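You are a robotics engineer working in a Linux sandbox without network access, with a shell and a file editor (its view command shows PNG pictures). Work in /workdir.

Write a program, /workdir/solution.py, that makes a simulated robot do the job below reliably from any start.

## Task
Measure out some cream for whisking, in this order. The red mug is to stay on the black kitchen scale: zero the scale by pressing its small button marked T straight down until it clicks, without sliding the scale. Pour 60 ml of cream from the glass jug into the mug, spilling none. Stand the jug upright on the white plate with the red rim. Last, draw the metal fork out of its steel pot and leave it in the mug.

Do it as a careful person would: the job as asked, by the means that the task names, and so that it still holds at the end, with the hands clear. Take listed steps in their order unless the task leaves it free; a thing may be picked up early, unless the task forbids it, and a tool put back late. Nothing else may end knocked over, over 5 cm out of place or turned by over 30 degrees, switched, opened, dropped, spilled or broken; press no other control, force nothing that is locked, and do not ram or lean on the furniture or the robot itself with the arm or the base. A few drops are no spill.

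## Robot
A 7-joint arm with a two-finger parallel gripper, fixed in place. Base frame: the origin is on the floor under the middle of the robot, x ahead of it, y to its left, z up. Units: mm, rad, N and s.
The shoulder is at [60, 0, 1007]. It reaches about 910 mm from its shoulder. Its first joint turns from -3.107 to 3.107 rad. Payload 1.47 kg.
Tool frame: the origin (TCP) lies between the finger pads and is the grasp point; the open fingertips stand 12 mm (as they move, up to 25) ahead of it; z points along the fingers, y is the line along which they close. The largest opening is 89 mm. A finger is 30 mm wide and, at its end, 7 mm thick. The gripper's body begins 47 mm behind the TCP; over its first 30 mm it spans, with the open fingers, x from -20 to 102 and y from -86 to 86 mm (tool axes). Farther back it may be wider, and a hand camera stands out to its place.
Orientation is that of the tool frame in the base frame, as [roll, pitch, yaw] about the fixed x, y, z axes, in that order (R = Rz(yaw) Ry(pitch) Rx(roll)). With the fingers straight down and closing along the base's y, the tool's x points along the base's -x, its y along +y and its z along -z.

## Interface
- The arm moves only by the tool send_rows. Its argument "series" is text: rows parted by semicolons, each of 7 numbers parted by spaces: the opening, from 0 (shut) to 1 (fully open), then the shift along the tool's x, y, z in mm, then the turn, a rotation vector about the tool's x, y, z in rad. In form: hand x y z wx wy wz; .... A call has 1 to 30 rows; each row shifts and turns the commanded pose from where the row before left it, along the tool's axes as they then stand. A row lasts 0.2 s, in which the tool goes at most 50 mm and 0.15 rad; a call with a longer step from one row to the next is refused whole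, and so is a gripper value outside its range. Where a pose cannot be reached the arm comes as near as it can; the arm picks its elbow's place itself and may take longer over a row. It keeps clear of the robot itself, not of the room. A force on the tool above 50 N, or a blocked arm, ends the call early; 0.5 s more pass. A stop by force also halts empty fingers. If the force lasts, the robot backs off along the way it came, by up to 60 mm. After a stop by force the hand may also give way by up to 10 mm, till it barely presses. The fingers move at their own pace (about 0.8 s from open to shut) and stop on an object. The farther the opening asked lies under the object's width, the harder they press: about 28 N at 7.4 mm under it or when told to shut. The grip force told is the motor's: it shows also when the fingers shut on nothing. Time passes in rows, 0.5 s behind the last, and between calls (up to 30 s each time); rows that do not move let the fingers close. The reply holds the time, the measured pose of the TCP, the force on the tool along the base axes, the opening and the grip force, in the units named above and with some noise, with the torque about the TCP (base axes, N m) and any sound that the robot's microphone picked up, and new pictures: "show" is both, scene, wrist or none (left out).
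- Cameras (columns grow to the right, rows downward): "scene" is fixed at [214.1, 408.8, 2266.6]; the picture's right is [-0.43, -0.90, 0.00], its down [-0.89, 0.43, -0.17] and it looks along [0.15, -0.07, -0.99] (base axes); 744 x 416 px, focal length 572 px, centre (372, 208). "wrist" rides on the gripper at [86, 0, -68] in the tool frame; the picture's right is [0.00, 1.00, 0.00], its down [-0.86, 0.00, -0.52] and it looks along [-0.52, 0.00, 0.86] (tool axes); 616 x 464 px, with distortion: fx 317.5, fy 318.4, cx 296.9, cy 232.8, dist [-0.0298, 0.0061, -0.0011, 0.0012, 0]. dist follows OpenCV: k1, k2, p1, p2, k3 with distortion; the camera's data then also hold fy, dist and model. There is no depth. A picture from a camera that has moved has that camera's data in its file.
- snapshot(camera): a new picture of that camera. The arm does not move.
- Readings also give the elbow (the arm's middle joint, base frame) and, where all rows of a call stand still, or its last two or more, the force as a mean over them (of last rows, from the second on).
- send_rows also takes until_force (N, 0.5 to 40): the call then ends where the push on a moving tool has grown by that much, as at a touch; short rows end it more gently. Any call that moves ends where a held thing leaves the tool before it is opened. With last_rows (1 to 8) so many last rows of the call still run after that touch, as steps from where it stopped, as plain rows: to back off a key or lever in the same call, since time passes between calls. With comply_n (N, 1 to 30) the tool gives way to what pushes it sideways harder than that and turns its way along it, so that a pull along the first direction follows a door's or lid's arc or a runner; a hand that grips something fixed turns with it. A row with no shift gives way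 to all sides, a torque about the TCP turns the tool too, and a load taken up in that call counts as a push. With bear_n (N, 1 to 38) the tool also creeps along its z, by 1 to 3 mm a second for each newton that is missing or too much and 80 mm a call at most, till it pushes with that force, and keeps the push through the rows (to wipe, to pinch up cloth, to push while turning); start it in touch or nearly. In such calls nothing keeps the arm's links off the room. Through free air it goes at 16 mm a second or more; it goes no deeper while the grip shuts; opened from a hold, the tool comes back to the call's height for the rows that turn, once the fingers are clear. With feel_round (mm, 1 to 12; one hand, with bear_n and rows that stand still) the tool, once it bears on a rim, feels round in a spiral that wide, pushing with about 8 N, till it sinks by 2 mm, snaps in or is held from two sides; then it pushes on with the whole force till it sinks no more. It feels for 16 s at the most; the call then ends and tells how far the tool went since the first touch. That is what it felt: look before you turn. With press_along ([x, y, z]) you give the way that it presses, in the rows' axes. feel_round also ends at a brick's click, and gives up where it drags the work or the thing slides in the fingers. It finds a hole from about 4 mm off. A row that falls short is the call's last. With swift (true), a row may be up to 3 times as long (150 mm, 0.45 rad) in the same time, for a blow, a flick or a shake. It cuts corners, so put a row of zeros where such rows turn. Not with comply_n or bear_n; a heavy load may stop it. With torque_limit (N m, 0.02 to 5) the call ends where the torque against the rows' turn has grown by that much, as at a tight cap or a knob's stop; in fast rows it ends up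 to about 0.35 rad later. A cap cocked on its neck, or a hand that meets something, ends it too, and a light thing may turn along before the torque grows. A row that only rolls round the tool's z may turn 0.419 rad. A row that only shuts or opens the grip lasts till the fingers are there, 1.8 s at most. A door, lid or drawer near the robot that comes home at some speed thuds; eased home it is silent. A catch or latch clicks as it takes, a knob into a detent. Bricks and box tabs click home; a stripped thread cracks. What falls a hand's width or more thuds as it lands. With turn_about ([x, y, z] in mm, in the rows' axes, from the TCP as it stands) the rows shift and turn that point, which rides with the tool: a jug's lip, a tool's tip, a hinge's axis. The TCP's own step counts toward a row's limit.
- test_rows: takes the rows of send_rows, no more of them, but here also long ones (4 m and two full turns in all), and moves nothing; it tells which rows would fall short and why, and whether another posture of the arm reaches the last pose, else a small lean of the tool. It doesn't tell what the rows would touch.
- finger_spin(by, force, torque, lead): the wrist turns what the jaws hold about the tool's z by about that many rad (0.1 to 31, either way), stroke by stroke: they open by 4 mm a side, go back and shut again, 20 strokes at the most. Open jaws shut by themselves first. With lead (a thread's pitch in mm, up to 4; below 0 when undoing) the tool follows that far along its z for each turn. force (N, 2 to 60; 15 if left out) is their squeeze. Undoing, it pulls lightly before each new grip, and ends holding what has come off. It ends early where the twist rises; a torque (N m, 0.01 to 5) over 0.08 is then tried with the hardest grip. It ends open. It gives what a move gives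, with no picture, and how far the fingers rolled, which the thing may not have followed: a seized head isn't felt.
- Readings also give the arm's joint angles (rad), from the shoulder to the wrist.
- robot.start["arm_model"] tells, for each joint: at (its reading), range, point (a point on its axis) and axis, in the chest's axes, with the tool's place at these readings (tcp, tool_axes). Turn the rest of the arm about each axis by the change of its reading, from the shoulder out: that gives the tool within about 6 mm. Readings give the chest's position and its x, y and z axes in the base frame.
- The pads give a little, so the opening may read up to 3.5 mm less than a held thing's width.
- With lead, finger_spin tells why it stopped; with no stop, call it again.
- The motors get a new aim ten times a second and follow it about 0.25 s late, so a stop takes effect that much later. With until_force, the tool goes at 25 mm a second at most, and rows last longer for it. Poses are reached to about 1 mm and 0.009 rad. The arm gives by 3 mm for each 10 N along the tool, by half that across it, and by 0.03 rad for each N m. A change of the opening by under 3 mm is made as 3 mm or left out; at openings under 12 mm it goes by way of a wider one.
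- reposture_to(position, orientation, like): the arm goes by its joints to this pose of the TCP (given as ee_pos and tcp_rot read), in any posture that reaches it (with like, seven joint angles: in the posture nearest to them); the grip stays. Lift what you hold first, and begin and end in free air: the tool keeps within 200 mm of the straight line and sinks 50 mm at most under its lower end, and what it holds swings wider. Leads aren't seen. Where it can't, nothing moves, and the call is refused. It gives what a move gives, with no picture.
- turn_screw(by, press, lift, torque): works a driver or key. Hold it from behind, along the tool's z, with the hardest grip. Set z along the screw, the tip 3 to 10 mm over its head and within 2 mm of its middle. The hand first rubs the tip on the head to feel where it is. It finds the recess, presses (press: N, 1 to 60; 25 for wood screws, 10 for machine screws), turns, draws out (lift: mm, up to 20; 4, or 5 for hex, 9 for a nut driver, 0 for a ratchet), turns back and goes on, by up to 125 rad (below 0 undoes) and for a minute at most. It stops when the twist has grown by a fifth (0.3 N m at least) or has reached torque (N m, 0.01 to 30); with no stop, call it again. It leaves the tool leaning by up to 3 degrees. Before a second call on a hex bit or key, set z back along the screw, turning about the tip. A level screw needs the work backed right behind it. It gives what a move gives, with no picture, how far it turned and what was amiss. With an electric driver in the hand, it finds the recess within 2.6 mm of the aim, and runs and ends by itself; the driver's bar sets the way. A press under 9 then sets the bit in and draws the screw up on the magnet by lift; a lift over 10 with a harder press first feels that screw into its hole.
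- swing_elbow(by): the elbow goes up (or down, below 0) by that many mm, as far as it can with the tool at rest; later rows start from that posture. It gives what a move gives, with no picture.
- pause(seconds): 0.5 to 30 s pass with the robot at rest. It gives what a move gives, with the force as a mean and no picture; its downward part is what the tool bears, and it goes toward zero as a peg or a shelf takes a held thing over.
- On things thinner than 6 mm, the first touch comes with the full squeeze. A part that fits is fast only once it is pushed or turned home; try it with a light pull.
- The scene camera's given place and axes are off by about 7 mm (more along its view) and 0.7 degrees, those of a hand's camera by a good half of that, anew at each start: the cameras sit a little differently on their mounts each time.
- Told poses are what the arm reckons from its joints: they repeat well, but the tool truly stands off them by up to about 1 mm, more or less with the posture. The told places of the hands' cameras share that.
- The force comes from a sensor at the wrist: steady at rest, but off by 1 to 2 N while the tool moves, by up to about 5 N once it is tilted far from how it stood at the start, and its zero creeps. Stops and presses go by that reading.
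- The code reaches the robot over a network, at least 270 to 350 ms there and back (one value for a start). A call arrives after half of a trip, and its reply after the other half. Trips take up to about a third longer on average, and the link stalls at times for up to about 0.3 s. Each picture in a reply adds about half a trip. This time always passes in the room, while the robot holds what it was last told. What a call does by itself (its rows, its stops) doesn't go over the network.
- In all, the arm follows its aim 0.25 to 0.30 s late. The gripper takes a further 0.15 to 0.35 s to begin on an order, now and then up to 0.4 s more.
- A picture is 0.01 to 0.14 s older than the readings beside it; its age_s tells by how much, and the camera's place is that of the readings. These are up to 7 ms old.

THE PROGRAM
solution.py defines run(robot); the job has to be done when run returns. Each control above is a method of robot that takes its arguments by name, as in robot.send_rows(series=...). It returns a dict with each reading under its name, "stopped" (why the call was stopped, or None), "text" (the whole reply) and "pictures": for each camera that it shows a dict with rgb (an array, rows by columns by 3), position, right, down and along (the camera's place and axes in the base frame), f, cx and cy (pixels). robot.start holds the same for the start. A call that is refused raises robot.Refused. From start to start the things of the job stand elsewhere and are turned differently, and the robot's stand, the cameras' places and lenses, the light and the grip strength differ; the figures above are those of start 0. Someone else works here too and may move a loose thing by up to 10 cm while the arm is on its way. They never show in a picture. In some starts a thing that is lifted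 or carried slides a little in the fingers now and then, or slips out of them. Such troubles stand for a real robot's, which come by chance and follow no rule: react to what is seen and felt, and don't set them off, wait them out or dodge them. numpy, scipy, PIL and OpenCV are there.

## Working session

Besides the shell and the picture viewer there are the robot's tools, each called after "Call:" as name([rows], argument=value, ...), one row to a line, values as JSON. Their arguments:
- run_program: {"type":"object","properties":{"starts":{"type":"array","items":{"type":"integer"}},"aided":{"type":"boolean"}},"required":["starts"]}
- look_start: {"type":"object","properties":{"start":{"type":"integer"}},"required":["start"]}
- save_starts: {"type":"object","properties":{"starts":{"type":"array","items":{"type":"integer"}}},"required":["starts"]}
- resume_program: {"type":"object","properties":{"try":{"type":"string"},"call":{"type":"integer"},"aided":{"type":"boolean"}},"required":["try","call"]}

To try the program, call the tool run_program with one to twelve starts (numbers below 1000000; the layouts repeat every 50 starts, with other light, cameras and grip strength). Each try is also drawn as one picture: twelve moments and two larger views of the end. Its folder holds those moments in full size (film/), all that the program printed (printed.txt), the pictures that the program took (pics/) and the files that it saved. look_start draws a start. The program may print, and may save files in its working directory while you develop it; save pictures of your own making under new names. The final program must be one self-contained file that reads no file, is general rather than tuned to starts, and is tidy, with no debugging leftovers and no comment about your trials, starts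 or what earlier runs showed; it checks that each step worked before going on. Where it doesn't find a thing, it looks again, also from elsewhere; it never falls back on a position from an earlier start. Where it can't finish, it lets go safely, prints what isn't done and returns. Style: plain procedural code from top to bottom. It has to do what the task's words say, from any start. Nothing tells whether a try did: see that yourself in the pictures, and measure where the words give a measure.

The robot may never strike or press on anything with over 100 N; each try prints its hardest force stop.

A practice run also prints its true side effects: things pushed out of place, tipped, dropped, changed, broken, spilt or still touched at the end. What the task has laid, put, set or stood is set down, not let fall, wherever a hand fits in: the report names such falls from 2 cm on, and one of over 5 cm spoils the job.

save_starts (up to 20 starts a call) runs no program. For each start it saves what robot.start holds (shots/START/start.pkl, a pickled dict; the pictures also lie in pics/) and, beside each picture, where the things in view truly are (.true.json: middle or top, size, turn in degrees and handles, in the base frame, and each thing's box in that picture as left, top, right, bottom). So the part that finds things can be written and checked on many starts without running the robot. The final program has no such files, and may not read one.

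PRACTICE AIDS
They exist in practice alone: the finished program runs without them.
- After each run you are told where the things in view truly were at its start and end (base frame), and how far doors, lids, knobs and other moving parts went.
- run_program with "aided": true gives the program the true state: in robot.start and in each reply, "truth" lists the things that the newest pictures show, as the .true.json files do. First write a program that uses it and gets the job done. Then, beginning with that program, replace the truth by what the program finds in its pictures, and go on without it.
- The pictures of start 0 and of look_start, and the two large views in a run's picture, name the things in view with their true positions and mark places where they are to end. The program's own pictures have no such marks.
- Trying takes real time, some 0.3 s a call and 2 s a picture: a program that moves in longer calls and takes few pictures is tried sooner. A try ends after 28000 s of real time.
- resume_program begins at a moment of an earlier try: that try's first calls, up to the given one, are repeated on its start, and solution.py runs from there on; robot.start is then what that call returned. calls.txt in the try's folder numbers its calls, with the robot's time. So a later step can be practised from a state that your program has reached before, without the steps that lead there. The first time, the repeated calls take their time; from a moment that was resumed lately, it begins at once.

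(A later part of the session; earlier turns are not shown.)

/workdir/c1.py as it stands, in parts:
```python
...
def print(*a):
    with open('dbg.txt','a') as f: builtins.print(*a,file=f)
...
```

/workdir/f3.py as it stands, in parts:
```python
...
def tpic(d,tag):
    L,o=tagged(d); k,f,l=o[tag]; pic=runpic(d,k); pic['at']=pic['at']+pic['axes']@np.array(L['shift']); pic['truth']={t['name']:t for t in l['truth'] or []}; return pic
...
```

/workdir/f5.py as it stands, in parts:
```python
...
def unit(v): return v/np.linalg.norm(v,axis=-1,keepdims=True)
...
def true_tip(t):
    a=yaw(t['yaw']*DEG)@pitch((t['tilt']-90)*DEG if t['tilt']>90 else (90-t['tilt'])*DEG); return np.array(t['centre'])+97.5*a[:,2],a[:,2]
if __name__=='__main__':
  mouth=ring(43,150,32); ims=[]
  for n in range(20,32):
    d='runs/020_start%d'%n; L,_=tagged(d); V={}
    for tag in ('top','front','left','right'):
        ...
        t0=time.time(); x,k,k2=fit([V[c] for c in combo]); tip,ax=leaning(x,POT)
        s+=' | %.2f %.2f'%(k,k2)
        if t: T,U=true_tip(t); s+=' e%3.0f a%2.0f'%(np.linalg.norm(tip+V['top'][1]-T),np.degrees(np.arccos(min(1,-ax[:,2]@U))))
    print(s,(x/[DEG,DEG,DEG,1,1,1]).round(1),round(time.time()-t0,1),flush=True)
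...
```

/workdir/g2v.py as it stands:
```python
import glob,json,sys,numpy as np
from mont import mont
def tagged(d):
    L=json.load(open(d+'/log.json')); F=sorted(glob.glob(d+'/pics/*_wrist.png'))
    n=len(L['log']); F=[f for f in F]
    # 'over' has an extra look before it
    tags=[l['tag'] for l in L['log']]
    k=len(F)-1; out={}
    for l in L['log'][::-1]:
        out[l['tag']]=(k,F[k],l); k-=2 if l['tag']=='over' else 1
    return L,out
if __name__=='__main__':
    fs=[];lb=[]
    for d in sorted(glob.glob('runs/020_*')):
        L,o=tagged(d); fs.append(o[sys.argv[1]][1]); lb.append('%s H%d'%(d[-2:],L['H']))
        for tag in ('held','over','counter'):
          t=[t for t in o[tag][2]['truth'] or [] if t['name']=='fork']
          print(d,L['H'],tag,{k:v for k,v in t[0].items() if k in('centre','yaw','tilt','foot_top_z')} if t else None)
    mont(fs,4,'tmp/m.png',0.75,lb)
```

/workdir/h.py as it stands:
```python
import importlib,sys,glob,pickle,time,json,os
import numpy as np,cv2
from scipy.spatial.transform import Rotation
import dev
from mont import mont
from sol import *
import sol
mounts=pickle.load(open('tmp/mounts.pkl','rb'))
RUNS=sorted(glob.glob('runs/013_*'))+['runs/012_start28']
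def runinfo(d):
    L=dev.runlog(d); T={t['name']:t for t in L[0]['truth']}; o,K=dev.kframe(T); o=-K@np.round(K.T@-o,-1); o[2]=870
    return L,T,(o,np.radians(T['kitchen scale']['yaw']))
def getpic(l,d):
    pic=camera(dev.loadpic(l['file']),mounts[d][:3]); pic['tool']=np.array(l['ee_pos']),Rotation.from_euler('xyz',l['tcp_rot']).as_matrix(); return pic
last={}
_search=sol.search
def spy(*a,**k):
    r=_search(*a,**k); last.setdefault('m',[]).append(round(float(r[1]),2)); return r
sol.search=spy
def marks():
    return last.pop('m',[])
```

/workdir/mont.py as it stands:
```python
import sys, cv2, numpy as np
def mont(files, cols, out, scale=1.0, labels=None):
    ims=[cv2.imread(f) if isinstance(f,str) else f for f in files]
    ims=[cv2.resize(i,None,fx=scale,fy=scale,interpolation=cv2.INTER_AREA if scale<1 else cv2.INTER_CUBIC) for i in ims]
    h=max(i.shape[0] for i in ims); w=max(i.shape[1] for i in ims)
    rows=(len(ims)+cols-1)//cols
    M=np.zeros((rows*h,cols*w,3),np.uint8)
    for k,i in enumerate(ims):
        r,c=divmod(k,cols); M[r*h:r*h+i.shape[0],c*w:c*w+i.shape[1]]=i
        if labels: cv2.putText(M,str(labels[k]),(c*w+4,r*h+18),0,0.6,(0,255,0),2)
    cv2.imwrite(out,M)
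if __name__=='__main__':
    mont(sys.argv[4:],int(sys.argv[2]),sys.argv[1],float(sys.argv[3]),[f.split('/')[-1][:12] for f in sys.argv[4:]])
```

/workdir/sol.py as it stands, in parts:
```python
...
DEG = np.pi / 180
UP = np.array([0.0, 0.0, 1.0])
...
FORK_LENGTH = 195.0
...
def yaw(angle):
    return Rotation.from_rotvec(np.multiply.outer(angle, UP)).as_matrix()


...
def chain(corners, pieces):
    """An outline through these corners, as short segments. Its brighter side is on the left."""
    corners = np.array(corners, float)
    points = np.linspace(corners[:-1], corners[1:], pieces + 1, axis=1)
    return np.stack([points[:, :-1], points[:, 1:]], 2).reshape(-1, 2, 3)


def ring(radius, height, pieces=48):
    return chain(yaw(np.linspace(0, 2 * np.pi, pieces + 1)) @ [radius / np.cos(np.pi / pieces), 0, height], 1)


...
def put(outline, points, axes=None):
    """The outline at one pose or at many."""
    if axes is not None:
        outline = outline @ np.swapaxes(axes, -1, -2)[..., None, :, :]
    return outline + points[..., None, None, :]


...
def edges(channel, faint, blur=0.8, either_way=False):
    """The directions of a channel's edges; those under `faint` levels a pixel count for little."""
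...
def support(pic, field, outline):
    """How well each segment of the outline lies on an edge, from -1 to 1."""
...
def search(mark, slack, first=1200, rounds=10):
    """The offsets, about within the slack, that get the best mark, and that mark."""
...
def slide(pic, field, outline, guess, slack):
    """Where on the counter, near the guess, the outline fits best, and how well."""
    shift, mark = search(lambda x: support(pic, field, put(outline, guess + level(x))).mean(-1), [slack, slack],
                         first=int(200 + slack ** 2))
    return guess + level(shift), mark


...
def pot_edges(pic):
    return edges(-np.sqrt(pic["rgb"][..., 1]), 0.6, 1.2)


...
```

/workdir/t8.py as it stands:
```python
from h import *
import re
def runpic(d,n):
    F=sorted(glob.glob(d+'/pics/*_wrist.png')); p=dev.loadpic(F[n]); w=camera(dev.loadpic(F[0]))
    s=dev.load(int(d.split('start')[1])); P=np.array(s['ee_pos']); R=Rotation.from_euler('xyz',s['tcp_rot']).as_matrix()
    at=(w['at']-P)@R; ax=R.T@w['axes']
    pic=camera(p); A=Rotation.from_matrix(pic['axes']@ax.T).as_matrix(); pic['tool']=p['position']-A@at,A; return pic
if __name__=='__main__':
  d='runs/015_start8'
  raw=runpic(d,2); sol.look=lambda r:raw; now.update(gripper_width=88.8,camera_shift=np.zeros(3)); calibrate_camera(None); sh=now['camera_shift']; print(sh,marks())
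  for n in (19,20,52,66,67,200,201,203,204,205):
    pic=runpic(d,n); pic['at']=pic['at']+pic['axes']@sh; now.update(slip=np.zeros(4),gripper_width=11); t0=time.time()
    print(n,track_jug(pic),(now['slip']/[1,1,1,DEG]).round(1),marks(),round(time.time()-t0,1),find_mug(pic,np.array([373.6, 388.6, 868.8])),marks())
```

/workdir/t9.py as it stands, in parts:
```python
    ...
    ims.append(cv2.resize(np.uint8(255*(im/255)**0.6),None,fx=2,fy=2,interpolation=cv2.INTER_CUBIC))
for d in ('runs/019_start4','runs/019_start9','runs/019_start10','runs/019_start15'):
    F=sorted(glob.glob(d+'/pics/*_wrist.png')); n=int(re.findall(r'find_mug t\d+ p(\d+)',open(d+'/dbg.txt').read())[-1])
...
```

View /workdir/tmp/m.png

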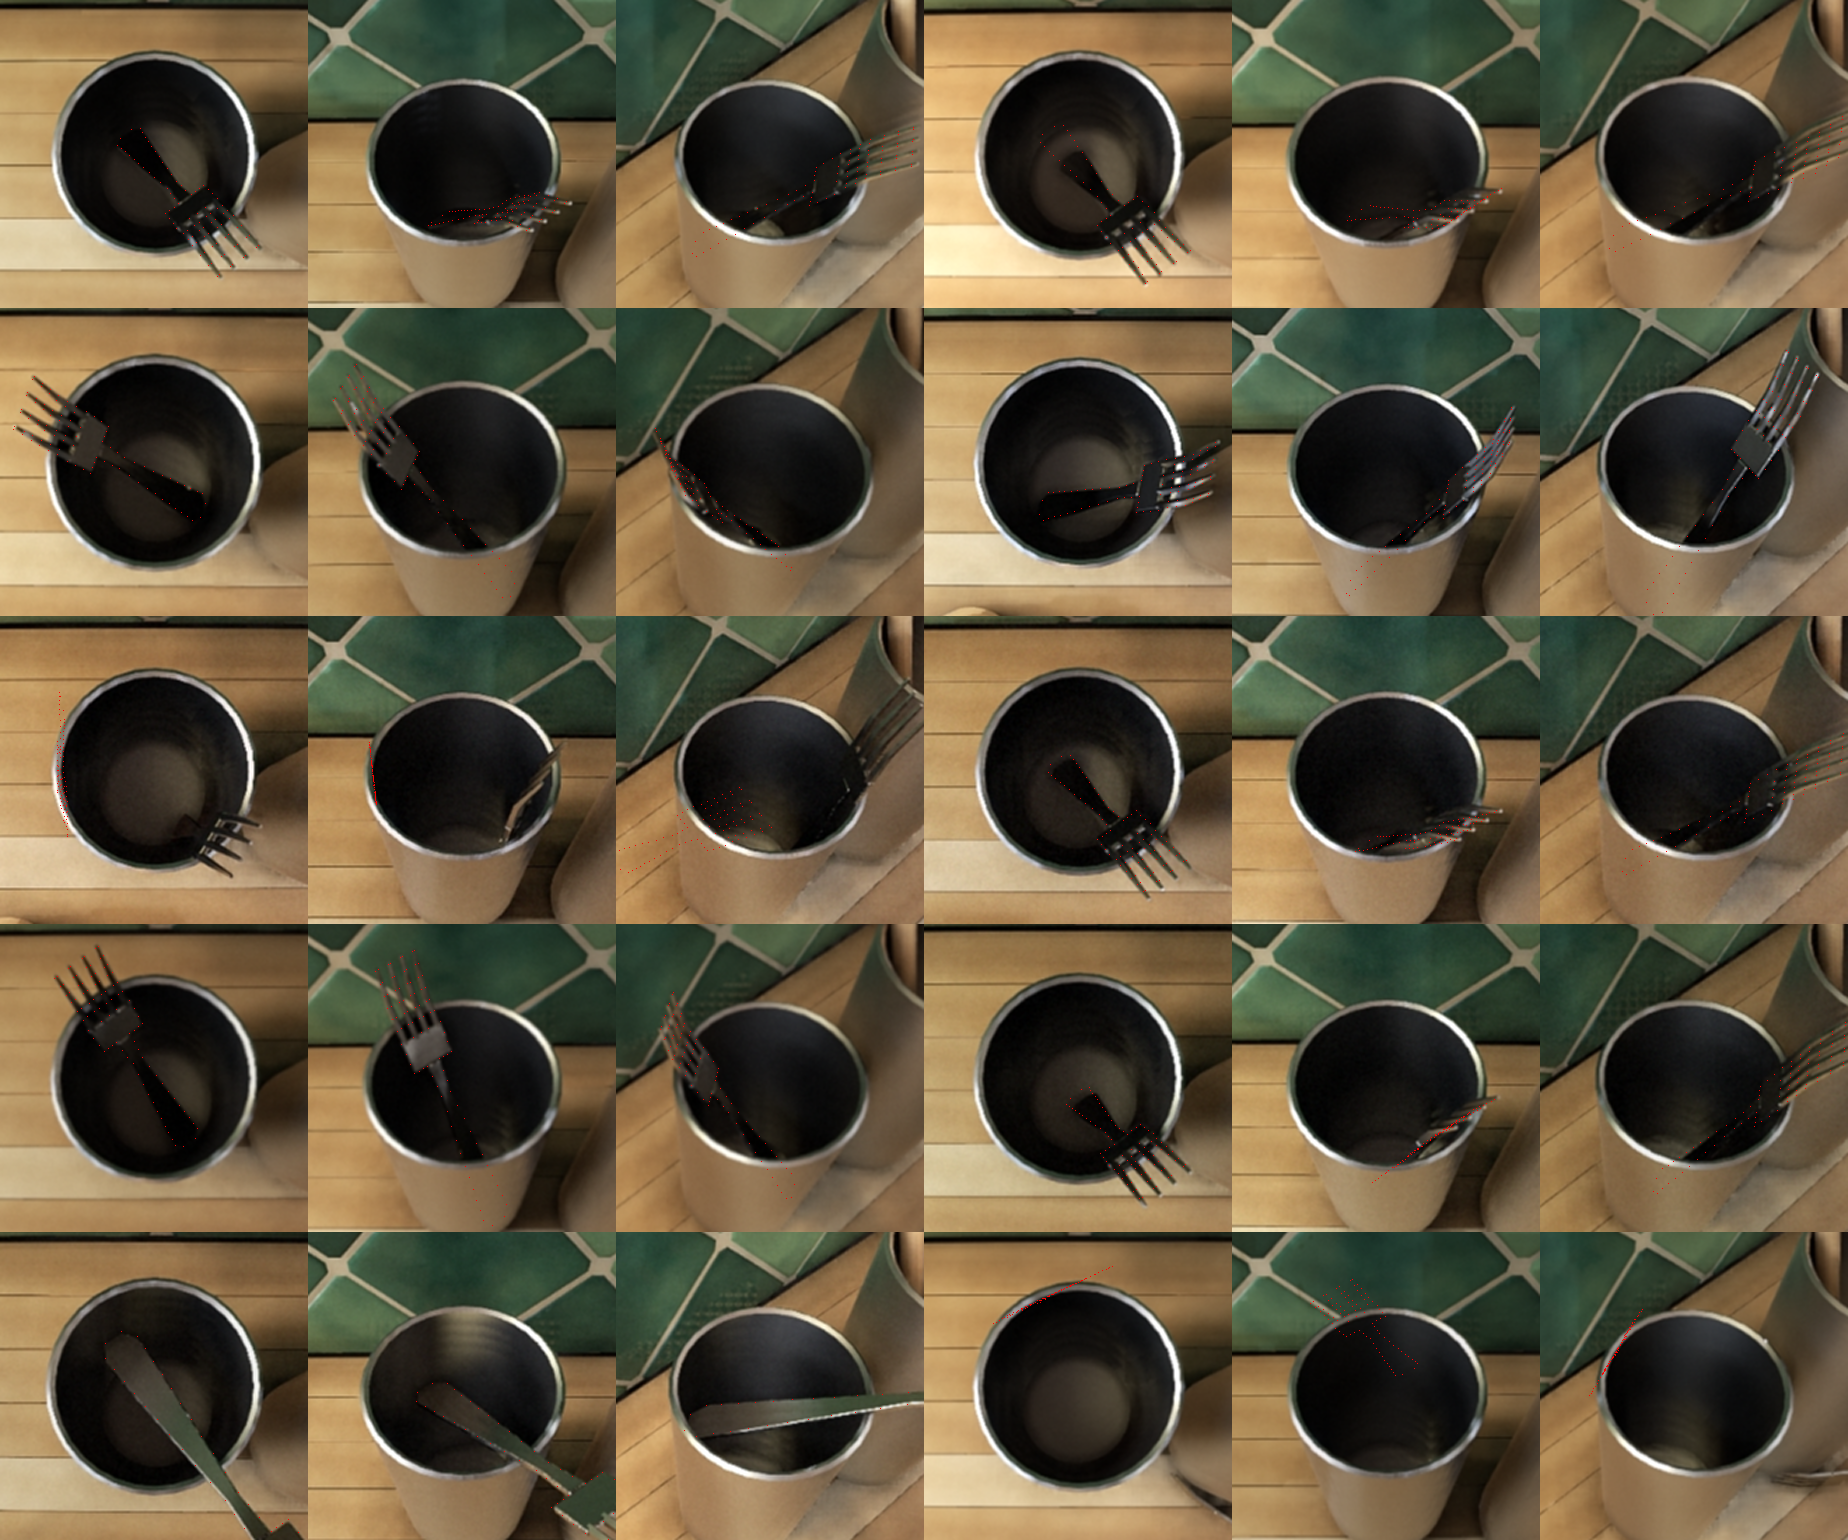

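```bash
cd /workdir && cat > f6.py <<'E'
from f3 import *
from f5 import unit,true_tip
import sys
def fork_outline():
    half=[chain([[-4,y+0.6*k,1],[0,y+1.1*k,20],[0,y+1.3*k,38]],2) for y in (3.3,9.8) for k in (-1,1)]
    half+=[chain([[0,0,39],[0,12,39],[0,12,57],[0,4,57],[0,3.1,78]],2),chain([[0,3.1,78],[0,10.5,185]],8),chain([[0,10.5,185],[0,5.5,195],[0,0,195]],1)]
    half=np.vstack(half)
    return np.vstack([half,half*[1,-1,1]])
def leaning(x,vessel):
    bore,floor,top=vessel
    out=yaw(x[...,0])
    up=unit(out[...,0]*np.tan(x[...,1:2])+out[...,1]*np.tan(x[...,2:3])+UP)
    normal=unit(np.cross(up,out[...,1]))
    below=np.minimum((top-floor)/up[...,2:],2*bore/np.hypot(up[...,:1],up[...,1:2]+1e-6))
    tip=out[...,0]*(bore+x[...,4:5])+(top+x[...,5:6])*UP+(FORK_LENGTH-below)*up
    return tip,np.stack([normal*np.sign(x[...,3:4]),np.cross(normal,up),-up],-1)
POT=(40.,7.,152.)
def marker(views,outline,blur,faint,face):
    fields=[edges(np.sqrt(p['rgb'][...,1]),faint,blur,either_way=True) for p,_ in views]
    def mark(x):
        tip,ax=leaning(x,POT); pts=put(outline,tip,ax); total=0
        for (pic,pot),field in zip(views,fields):
            eye=pic['at']-pot; p=pts[...,0,:]
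            share=np.clip((150-p[...,2:])/(eye[2]-p[...,2:]),0,1)
            seen=(share[...,0]==0)|(np.linalg.norm((p+share*(eye-p))[...,:2],axis=-1)<42)
            w=np.minimum(abs((unit(eye-tip)*ax[...,0]).sum(-1))/face,1)
            total=total+w*(support(pic,field,pts+pot)*seen).mean(-1)
        return total/len(views)
    return mark
def fit(views,faint=0.2,face=0.4,blur=0.8,first=20000):
    o=fork_outline()
    mid=np.array([0,28*DEG,0,0,0,0])
    m=marker(views,o,blur,faint,face)
    x,k=search(lambda x:m(mid+x),[np.pi,30*DEG,12*DEG,1,1,1],first,10)
    x=x+mid
    y,k2=search(lambda y:m(x+y),[12*DEG,10*DEG,8*DEG,2,2,3],4000,14)
    return x+y,k,k2
def views(n):
    d='runs/020_start%d'%n; L,_=tagged(d); V={}
    for tag in ('top','front','left','right'):
        pic=tpic(d,tag); pot,m=slide(pic,pot_edges(pic),ring(43,150,32),np.array(L['pot']),20); V[tag]=(pic,pot)
    return V,pic['truth'].get('fork')
def job(n):
    V,t=views(n); s='%d'%n
    for combo in (('top',),('top','left'),('top','front','left'),('top','left','right')):
        t0=time.time(); x,k,k2=fit([V[c] for c in combo],*map(float,sys.argv[1:])); tip,ax=leaning(x,POT)
        s+=' | %.2f %.2f'%(k,k2)
        if t: T,U=true_tip(t); s+=' e%3.0f a%2.0f'%(np.linalg.norm(tip+V['top'][1]-T),np.degrees(np.arccos(min(1,-ax[:,2]@U))))
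    return s+' '+str((x/[DEG,DEG,DEG,1,1,1]).round(0).tolist())+' %.1f'%(time.time()-t0)
if __name__=='__main__':
    from multiprocessing import Pool
    print('\n'.join(Pool(os.cpu_count()).map(job,range(20,32))))
E
nproc; export OMP_NUM_THREADS=1; python f6.py 0.2 0.4 0.8; python f6.py 0.1 0.4 1.2
```

```text
2
20 | 0.66 0.66 e  6 a 0 | 0.51 0.52 e  3 a 0 | 0.41 0.42 e  3 a 0 | 0.36 0.36 e  3 a 0 [-99.0, 28.0, -0.0, 2.0, -1.0, 2.0] 3.6
21 | 0.57 0.57 e  4 a 0 | 0.50 0.51 e  2 a 1 | 0.36 0.36 e  2 a 1 | 0.34 0.35 e  2 a 1 [-99.0, 23.0, -1.0, 1.0, -0.0, 4.0] 2.2
22 | 0.70 0.70 e  5 a 1 | 0.50 0.50 e  3 a 1 | 0.47 0.47 e  3 a 0 | 0.45 0.46 e  3 a 1 [115.0, 29.0, -2.0, -0.0, -0.0, 1.0] 3.6
23 | 0.57 0.58 e  8 a 1 | 0.53 0.53 e  3 a 3 | 0.49 0.49 e  4 a 1 | 0.40 0.40 e  5 a 2 [-59.0, 25.0, 10.0, -1.0, 0.0, 1.0] 2.2
24 | 0.28 0.28 e 18 a12 | 0.27 0.28 e 10 a 3 | 0.22 0.22 e  6 a 2 | 0.23 0.25 e  4 a 3 [-140.0, 5.0, 2.0, 1.0, 0.0, 4.0] 2.5
25 | 0.61 0.61 e 10 a 0 | 0.46 0.47 e  3 a 0 | 0.34 0.35 e  4 a 0 | 0.31 0.31 e  3 a 0 [-99.0, 24.0, -2.0, 0.0, -3.0, -0.0] 2.4
26 | 0.70 0.70 e  3 a 0 | 0.58 0.58 e  2 a 0 | 0.56 0.56 e  2 a 0 | 0.56 0.56 e  2 a 0 [80.0, 29.0, 1.0, -1.0, 1.0, 2.0] 2.5
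27 | 0.63 0.63 e  4 a 2 | 0.55 0.55 e  5 a 0 | 0.31 0.39 e  5 a 0 | 0.35 0.40 e  6 a 0 [-99.0, 14.0, -0.0, 2.0, -3.0, -2.0] 2.4
28 | 0.58 0.59 e  3 a 1 | 0.58 0.58 e  3 a 0 | 0.56 0.57 e  3 a 1 | 0.58 0.59 e  2 a 1 [-100.0, 57.0, 0.0, 2.0, -3.0, -2.0] 2.9
29 | 0.29 0.30 e168 a25 | 0.17 0.20 e154 a29 | 0.11 0.15 e142 a32 | 0.13 0.16 e201 a36 [-153.0, 36.0, -2.0, -1.0, 4.0, -3.0] 2.4
30 | 0.26 0.32 e105 a56 | 0.12 0.19 e139 a75 | 0.11 0.14 e131 a32 | 0.14 0.15 e147 a59 [-16.0, 36.0, -14.0, 0.0, -3.0, -4.0] 3.2
31 | 0.28 0.30 e193 a81 | 0.16 0.17 e207 a70 | 0.14 0.16 e219 a71 | 0.12 0.15 e209 a81 [-62.0, -1.0, 11.0, -4.0, 4.0, -9.0] 2.4
20 | 0.61 0.63 e  7 a 0 | 0.51 0.51 e  4 a 0 | 0.42 0.42 e  4 a 1 | 0.35 0.35 e  4 a 0 [-99.0, 28.0, -0.0, 1.0, -1.0, 1.0] 2.5
21 | 0.54 0.55 e  3 a 1 | 0.50 0.51 e  3 a 1 | 0.35 0.36 e  2 a 1 | 0.34 0.34 e  5 a 0 [-99.0, 22.0, -1.0, 1.0, -3.0, -0.0] 2.4
22 | 0.66 0.66 e  5 a 0 | 0.48 0.48 e  3 a 1 | 0.46 0.46 e  3 a 0 | 0.44 0.44 e  3 a 1 [115.0, 29.0, -2.0, -1.0, -0.0, 0.0] 2.5
23 | 0.54 0.54 e  6 a 1 | 0.51 0.51 e  3 a 3 | 0.49 0.49 e  5 a 1 | 0.40 0.40 e  8 a 3 [-57.0, 26.0, 9.0, -1.0, 2.0, -0.0] 2.3
24 | 0.28 0.28 e 11 a13 | 0.29 0.29 e 12 a13 | 0.23 0.23 e  5 a 2 | 0.25 0.25 e  4 a 3 [-141.0, 4.0, 2.0, 1.0, 0.0, 4.0] 2.7
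25 | 0.55 0.55 e  3 a 2 | 0.45 0.46 e  3 a 1 | 0.34 0.34 e  3 a 0 | 0.31 0.31 e  3 a 1 [-99.0, 24.0, -2.0, 1.0, -3.0, 1.0] 3.4
26 | 0.66 0.66 e  4 a 1 | 0.56 0.56 e  1 a 0 | 0.53 0.55 e  1 a 0 | 0.52 0.54 e  2 a 0 [80.0, 29.0, 1.0, -3.0, 1.0, 3.0] 3.0
27 | 0.59 0.60 e  4 a 2 | 0.48 0.53 e  4 a 0 | 0.31 0.37 e  5 a 1 | 0.33 0.39 e  4 a 0 [-99.0, 14.0, 0.0, 3.0, -3.0, -0.0] 3.6
28 | 0.57 0.58 e  5 a 1 | 0.60 0.60 e  3 a 1 | 0.57 0.57 e  3 a 1 | 0.59 0.60 e  1 a 1 [-100.0, 57.0, -1.0, 1.0, -2.0, -1.0] 2.4
29 | 0.31 0.37 e177 a36 | 0.25 0.27 e184 a35 | 0.21 0.21 e142 a32 | 0.18 0.20 e176 a37 [-19.0, 34.0, -19.0, -0.0, -5.0, 2.0] 3.4
30 | 0.33 0.34 e138 a74 | 0.27 0.27 e140 a67 | 0.17 0.19 e 80 a73 | 0.19 0.23 e135 a67 [-17.0, 27.0, -23.0, 5.0, 1.0, 4.0] 3.5
31 | 0.34 0.38 e298 a125 | 0.20 0.22 e220 a72 | 0.15 0.18 e220 a72 | 0.17 0.18 e219 a68 [-20.0, 30.0, -21.0, 2.0, 1.0, 0.0] 2.3
```

```bash
cd /workdir && cat > f7.py <<'E'
from f3 import *
from f6 import fork_outline,unit,true_tip
def track(pic,slack,first=6000):
    field=edges(np.sqrt(pic['rgb'][...,1]),0.2,0.8,either_way=True); o=fork_outline()
    P,A=pic['tool']
    def poses(x):
        return P+(x[...,:3]+[0,0,5])@A.T, A@Rotation.from_rotvec(x[...,3:]+[0,-8*DEG,0]).as_matrix()
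    x,m=search(lambda x:support(pic,field,put(o,*poses(x))).mean(-1),slack,first,14)
    return x,m,poses(x)
def job(a):
    d,tag=a
    pic=tpic(d,tag) if isinstance(tag,str) else runpic(d,tag)
    t0=time.time(); x,m,(tip,ax)=track(pic,[10,2,15,2*DEG,20*DEG,3*DEG]); s='%s %s %.2f x%.0f y%.0f z%.0f al%.0f'%(d[-11:],tag,m,x[0],x[1],x[2]+5,8-x[4]/DEG)
    t=pic.get('truth',{}).get('fork')
    if t: T,U=true_tip(t); s+=' enderr %s'%((tip+195*ax[:,2]-(T-195*U))@pic['tool'][1]).round(0)
    return s+' %.1f'%(time.time()-t0)
if __name__=='__main__':
    from multiprocessing import Pool
    J=[(d,t) for d in sorted(glob.glob('runs/021*')) for t in ('grip','w3','w5','w9')]+[('runs/020_start24','held'),('runs/019_start4',62),('runs/019_start8',65)]
    print('\n'.join(Pool(2).map(job,J)))
E
export OMP_NUM_THREADS=1; python f7.py
```

```text
multiprocessing.pool.RemoteTraceback: 
"""
Traceback (most recent call last):
  File "/workdir/f7.py", line 12, in job
    pic=tpic(d,tag) if isinstance(tag,str) else runpic(d,tag)
        ~~~~^^^^^^^
  File "/workdir/f3.py", line 4, in tpic
    L,o=tagged(d); k,f,l=o[tag]; pic=runpic(d,k); pic['at']=pic['at']+pic['axes']@np.array(L['shift']); pic['truth']={t['name']:t for t in l['truth'] or []}; return pic
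                                     ~~~~~~^^^^^
  File "/workdir/t8.py", line 5, in runpic
    s=dev.load(int(d.split('start')[1])); P=np.array(s['ee_pos']); R=Rotation.from_euler('xyz',s['tcp_rot']).as_matrix()
  File "/workdir/dev.py", line 2, in load
    def load(i): return pickle.load(open(f'/workdir/shots/{i}/start.pkl','rb'))
                                    ~~~~^^^^^^^^^^^^^^^^^^^^^^^^^^^^^^^^^^^^^^
FileNotFoundError: [Errno 2] No such file or directory: '/workdir/shots/54/start.pkl'
"""

The above exception was the direct cause of the following exception:

Traceback (most recent call last):
  File "/workdir/f7.py", line 20, in <module>
    print('\n'.join(Pool(2).map(job,J)))
                    ~~~~~~~~~~~^^^^^^^
FileNotFoundError: [Errno 2] No such file or directory: '/workdir/shots/54/start.pkl'
```

```bash
cd /workdir && sed -i "s/s=dev.load(int(d.split('start')\[1\]));/s=dev.load(int(d.split('start')[1])%50);/" t8.py && sed -i "s/glob.glob('runs\/021\*'))/glob.glob('runs\/021*')) if int(d.split('start')[1])<50/" f7.py && export OMP_NUM_THREADS=1; python f7.py
```

```text
021_start13 grip 0.74 x-0 y-1 z1 al-1 enderr [ 4. -0.  3.] 0.6
021_start13 w3 0.66 x-3 y-0 z4 al-1 enderr [4. 0. 5.] 0.3
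021_start13 w5 0.67 x-1 y-1 z1 al-1 enderr [4. 1. 2.] 0.2
021_start13 w9 0.70 x-2 y-0 z2 al-1 enderr [ 3. -0.  4.] 0.2
021_start14 grip 0.68 x3 y-1 z-1 al-0 enderr [ 3.  2. -0.] 0.6
021_start14 w3 0.60 x1 y-0 z1 al-1 enderr [2. 1. 2.] 0.3
021_start14 w5 0.65 x1 y-1 z-1 al-1 enderr [ 4. -0.  1.] 0.3
021_start14 w9 0.69 x5 y-1 z4 al6 enderr [-11.   0.   3.] 0.3
021_start24 grip 0.71 x4 y-1 z1 al3 enderr [-8.  0.  3.] 0.2
021_start24 w3 0.65 x0 y-0 z0 al-1 enderr [ 2. -1.  3.] 0.3
021_start24 w5 0.65 x0 y-0 z3 al2 enderr [-1.  0.  5.] 0.2
021_start24 w9 0.67 x7 y-0 z3 al11 enderr [-7. -2.  2.] 0.2
021_start28 grip 0.70 x4 y-1 z3 al3 enderr [-7.  2.  3.] 0.2
021_start28 w3 0.62 x6 y-1 z3 al6 enderr [-15.   2.   3.] 0.2
021_start28 w5 0.62 x4 y-1 z2 al3 enderr [-7.  2.  3.] 0.2
021_start28 w9 0.67 x3 y-0 z5 al7 enderr [1. 1. 2.] 0.3
/021_start4 grip 0.74 x2 y-0 z2 al-0 enderr [2. 1. 3.] 0.3
/021_start4 w3 0.60 x4 y-0 z4 al4 enderr [-10.   2.   5.] 0.2
/021_start4 w5 0.63 x3 y-0 z3 al4 enderr [1. 2. 4.] 0.3
/021_start4 w9 0.72 x3 y-0 z3 al4 enderr [1. 1. 4.] 0.3
/021_start8 grip 0.73 x4 y-1 z0 al2 enderr [-5. -1.  2.] 0.3
/021_start8 w3 0.63 x1 y-0 z-0 al-1 enderr [ 3. -1.  2.] 0.3
/021_start8 w5 0.69 x2 y-0 z-1 al-1 enderr [ 3. -1.  2.] 0.2
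/021_start8 w9 0.73 x3 y-0 z-1 al1 enderr [ 4. -1.  2.] 0.2
020_start24 held 0.61 x15 y0 z24 al24 enderr [ 1. -0.  1.] 0.3
/019_start4 62 0.50 x11 y1 z18 al11 0.2
/019_start8 65 0.70 x-1 y-1 z1 al-0 0.2
```

```bash
cd /workdir && for n in 8 9 10 11 12 14 15 16 17 18; do tail -8 runs/019_start$n/calls_dbg.txt | head -4 | cut -d' ' -f1-9,13,14,26-32 | tr '\n' '|' | cut -c1-420; echo; done; python - <<'E'
import glob
from mont import mont
fs=[sorted(glob.glob('runs/019_start%d/pics/*_wrist.png'%n))[-1] for n in (4,8,9,10,11,12)]
mont(fs,3,'tmp/m.png',0.9)
E
```

```text
158 send_rows 231.0 [357.9, 303.3, 1084.1] [0.2, -0.1, -0.2] 24.0 28.0  -1.1] [-40.9, -15.0, 1286.9] None None|159 send_rows 233.8 [359.1, 309.6, 1066.2] [0.0, 0.1, -0.2] 24.0 28.2  -1.1] [-37.1, -14.0, 1288.0] None None|160 send_rows 236.5 [359.6, 313.1, 1058.7] [0.3, 0.4, 0.4] 24.0 28.2 -1.1] [-34.0, -14.0, 1289.2] None stopped in|161 send_rows 238.5 [359.8, 312.9, 1058.8] [0.4, 0.0, -0.1] 44.8 0.1 -1.1] [-33.1, -1

150 send_rows 229.2 [464.6, 268.9, 1085.8] [-0.2, 0.0, 0.1] 24.1 26.2 [24.0, 74.0, 1293.1] None None|151 send_rows 232.2 [465.6, 275.0, 1065.2] [-0.1, -0.1, -0.1] 24.1 25.9 [27.0, 76.2, 1293.0] None None|152 send_rows 234.9 [467.2, 278.0, 1057.6] [0.0, -0.3, 1.1] 24.1 26.1 [29.0, 74.9, 1293.0] None stopped in row|153 send_rows 237.2 [466.5, 278.6, 1057.4] [-0.3, -0.1, 0.7] 45.4 0.1 [28.1, 74.8, 1293.2] None None|

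156 send_rows 235.7 [393.9, 269.7, 1085.9] [0.2, -1.2, -0.5] 23.9 24.6  -1.1] [-15.0, -30.0, 1293.1] None None|157 send_rows 238.6 [395.0, 273.8, 1066.2] [0.0, -1.6, -0.9] 23.9 24.8  -1.2] [-11.0, -29.0, 1294.9] None None|158 send_rows 241.2 [395.8, 278.6, 1059.5] [0.0, -1.3, 0.3] 23.9 24.7 -1.2] [-8.0, -27.9, 1295.0] None stopped in|159 send_rows 243.5 [395.8, 278.5, 1059.5] [0.0, -1.2, -0.3] 45.3 0.1 -1.2] [-8.0, -

148 send_rows 224.0 [393.9, 268.4, 1085.3] [-0.1, 0.7, -0.3] 24.0 28.3  -1.2] [-16.1, -28.8, 1292.9] None None|149 send_rows 226.9 [395.5, 271.7, 1066.4] [0.1, 0.8, -0.3] 24.0 28.1  -1.2] [-12.0, -28.0, 1294.0] None None|150 send_rows 229.6 [395.4, 277.2, 1057.8] [0.1, 0.4, 0.5] 24.0 28.7 -1.2] [-9.1, -26.9, 1295.2] None stopped in|151 send_rows 231.9 [395.3, 277.1, 1057.7] [0.0, 0.6, 0.1] 44.9 0.0 -1.2] [-9.1, -26.9

150 send_rows 227.0 [430.8, 304.5, 1084.6] [-0.3, 0.7, -0.6] 24.0 28.0  -1.2] [27.0, -1.0, 1303.0] None None|151 send_rows 229.9 [431.0, 309.5, 1066.1] [-0.6, 0.9, -0.4] 24.0 27.9 -1.2] [31.2, 0.6, 1303.0] None None|152 send_rows 232.6 [432.0, 313.1, 1058.1] [-0.2, 0.8, -0.3] 24.0 28.0 -1.2] [35.0, 1.9, 1304.0] None stopped in|153 send_rows 234.7 [432.1, 313.1, 1058.1] [-0.7, 0.6, 0.2] 44.8 0.0 -1.2] [35.0, 1.9, 1304

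158 send_rows 233.8 [430.6, 305.0, 1084.4] [0.6, -0.9, -0.5] 23.9 26.8  -1.2] [22.9, 1.1, 1302.1] None None|159 send_rows 236.6 [433.1, 309.8, 1067.7] [0.1, -0.9, -0.7] 23.9 26.8 -1.2] [31.0, 3.0, 1303.0] None None|160 send_rows 239.4 [433.2, 313.1, 1059.5] [0.1, -0.7, -0.2] 23.9 27.1 -1.2] [33.0, 4.0, 1303.1] None stopped in|161 send_rows 241.5 [433.3, 313.2, 1059.6] [0.3, -0.9, -0.4] 44.9 0.1 -1.2] [32.0, 4.0, 1303

157 send_rows 228.2 [417.3, -39.4, 1082.6] [-0.1, 0.2, -0.5] 24.0 27.9 ] [-95.1, 2.1, 1261.0] None None|158 send_rows 231.1 [421.9, -36.7, 1065.4] [-0.2, 0.3, -0.6] 24.0 27.6 ] [-90.9, 1.0, 1263.0] None None|159 send_rows 233.6 [424.7, -34.3, 1058.3] [0.1, 0.2, 0.5] 24.0 27.3 ] [-89.0, 0.1, 1264.9] None stopped in|160 send_rows 235.8 [424.1, -35.1, 1058.0] [-0.1, 0.2, 0.1] 44.9 0.0 ] [-88.0, 0.2, 1264.9] None None|

163 send_rows 237.4 [359.9, 232.1, 1082.9] [-0.7, 0.0, -0.5] 24.1 22.9 -1.1] [-48.9, -69.9, 1275.0] None None|164 send_rows 240.0 [360.0, 236.0, 1065.7] [-0.7, -0.1, -0.6] 24.1 23.1 -1.1] [-46.9, -69.2, 1276.1] None None|165 send_rows 242.5 [362.8, 239.8, 1059.4] [-0.9, 0.0, -0.1] 24.1 23.0 -1.1] [-43.1, -68.1, 1278.1] None stopped in|166 send_rows 244.6 [362.3, 239.3, 1059.3] [-0.8, -0.2, -0.3] 45.2 0.0 -1.1] [-42.9

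166 send_rows 244.7 [429.9, 232.3, 1082.5] [-0.4, -0.1, -0.6] 24.0 27.8 [-9.9, 34.0, 1294.0] None None|167 send_rows 247.4 [431.2, 237.3, 1065.8] [-0.6, 0.2, -0.4] 24.0 28.0 [-8.1, 34.0, 1295.1] None None|168 send_rows 249.8 [432.4, 240.2, 1058.3] [-0.5, 0.1, -0.2] 24.0 28.1 [-6.0, 33.1, 1294.9] None stopped in row|169 send_rows 252.1 [432.6, 240.1, 1058.4] [-0.7, 0.0, 0.0] 44.8 0.1 [-5.1, 32.9, 1295.0] None None|

152 send_rows 228.9 [430.0, 232.8, 1084.2] [0.4, -0.1, -1.1] 24.0 27.8 [-12.0, 37.0, 1294.0] None None|153 send_rows 231.8 [430.8, 238.6, 1066.5] [0.2, -0.4, -1.0] 24.0 27.6 [-7.8, 36.1, 1293.9] None None|154 send_rows 233.7 [431.9, 240.2, 1063.8] [0.5, -0.1, 0.0] 24.0 27.9 [-7.0, 36.1, 1295.1] None stopped in row|155 send_rows 235.8 [431.3, 239.2, 1063.9] [0.2, -0.2, -0.5] 44.8 0.0 [-5.9, 35.9, 1294.9] None None|
```

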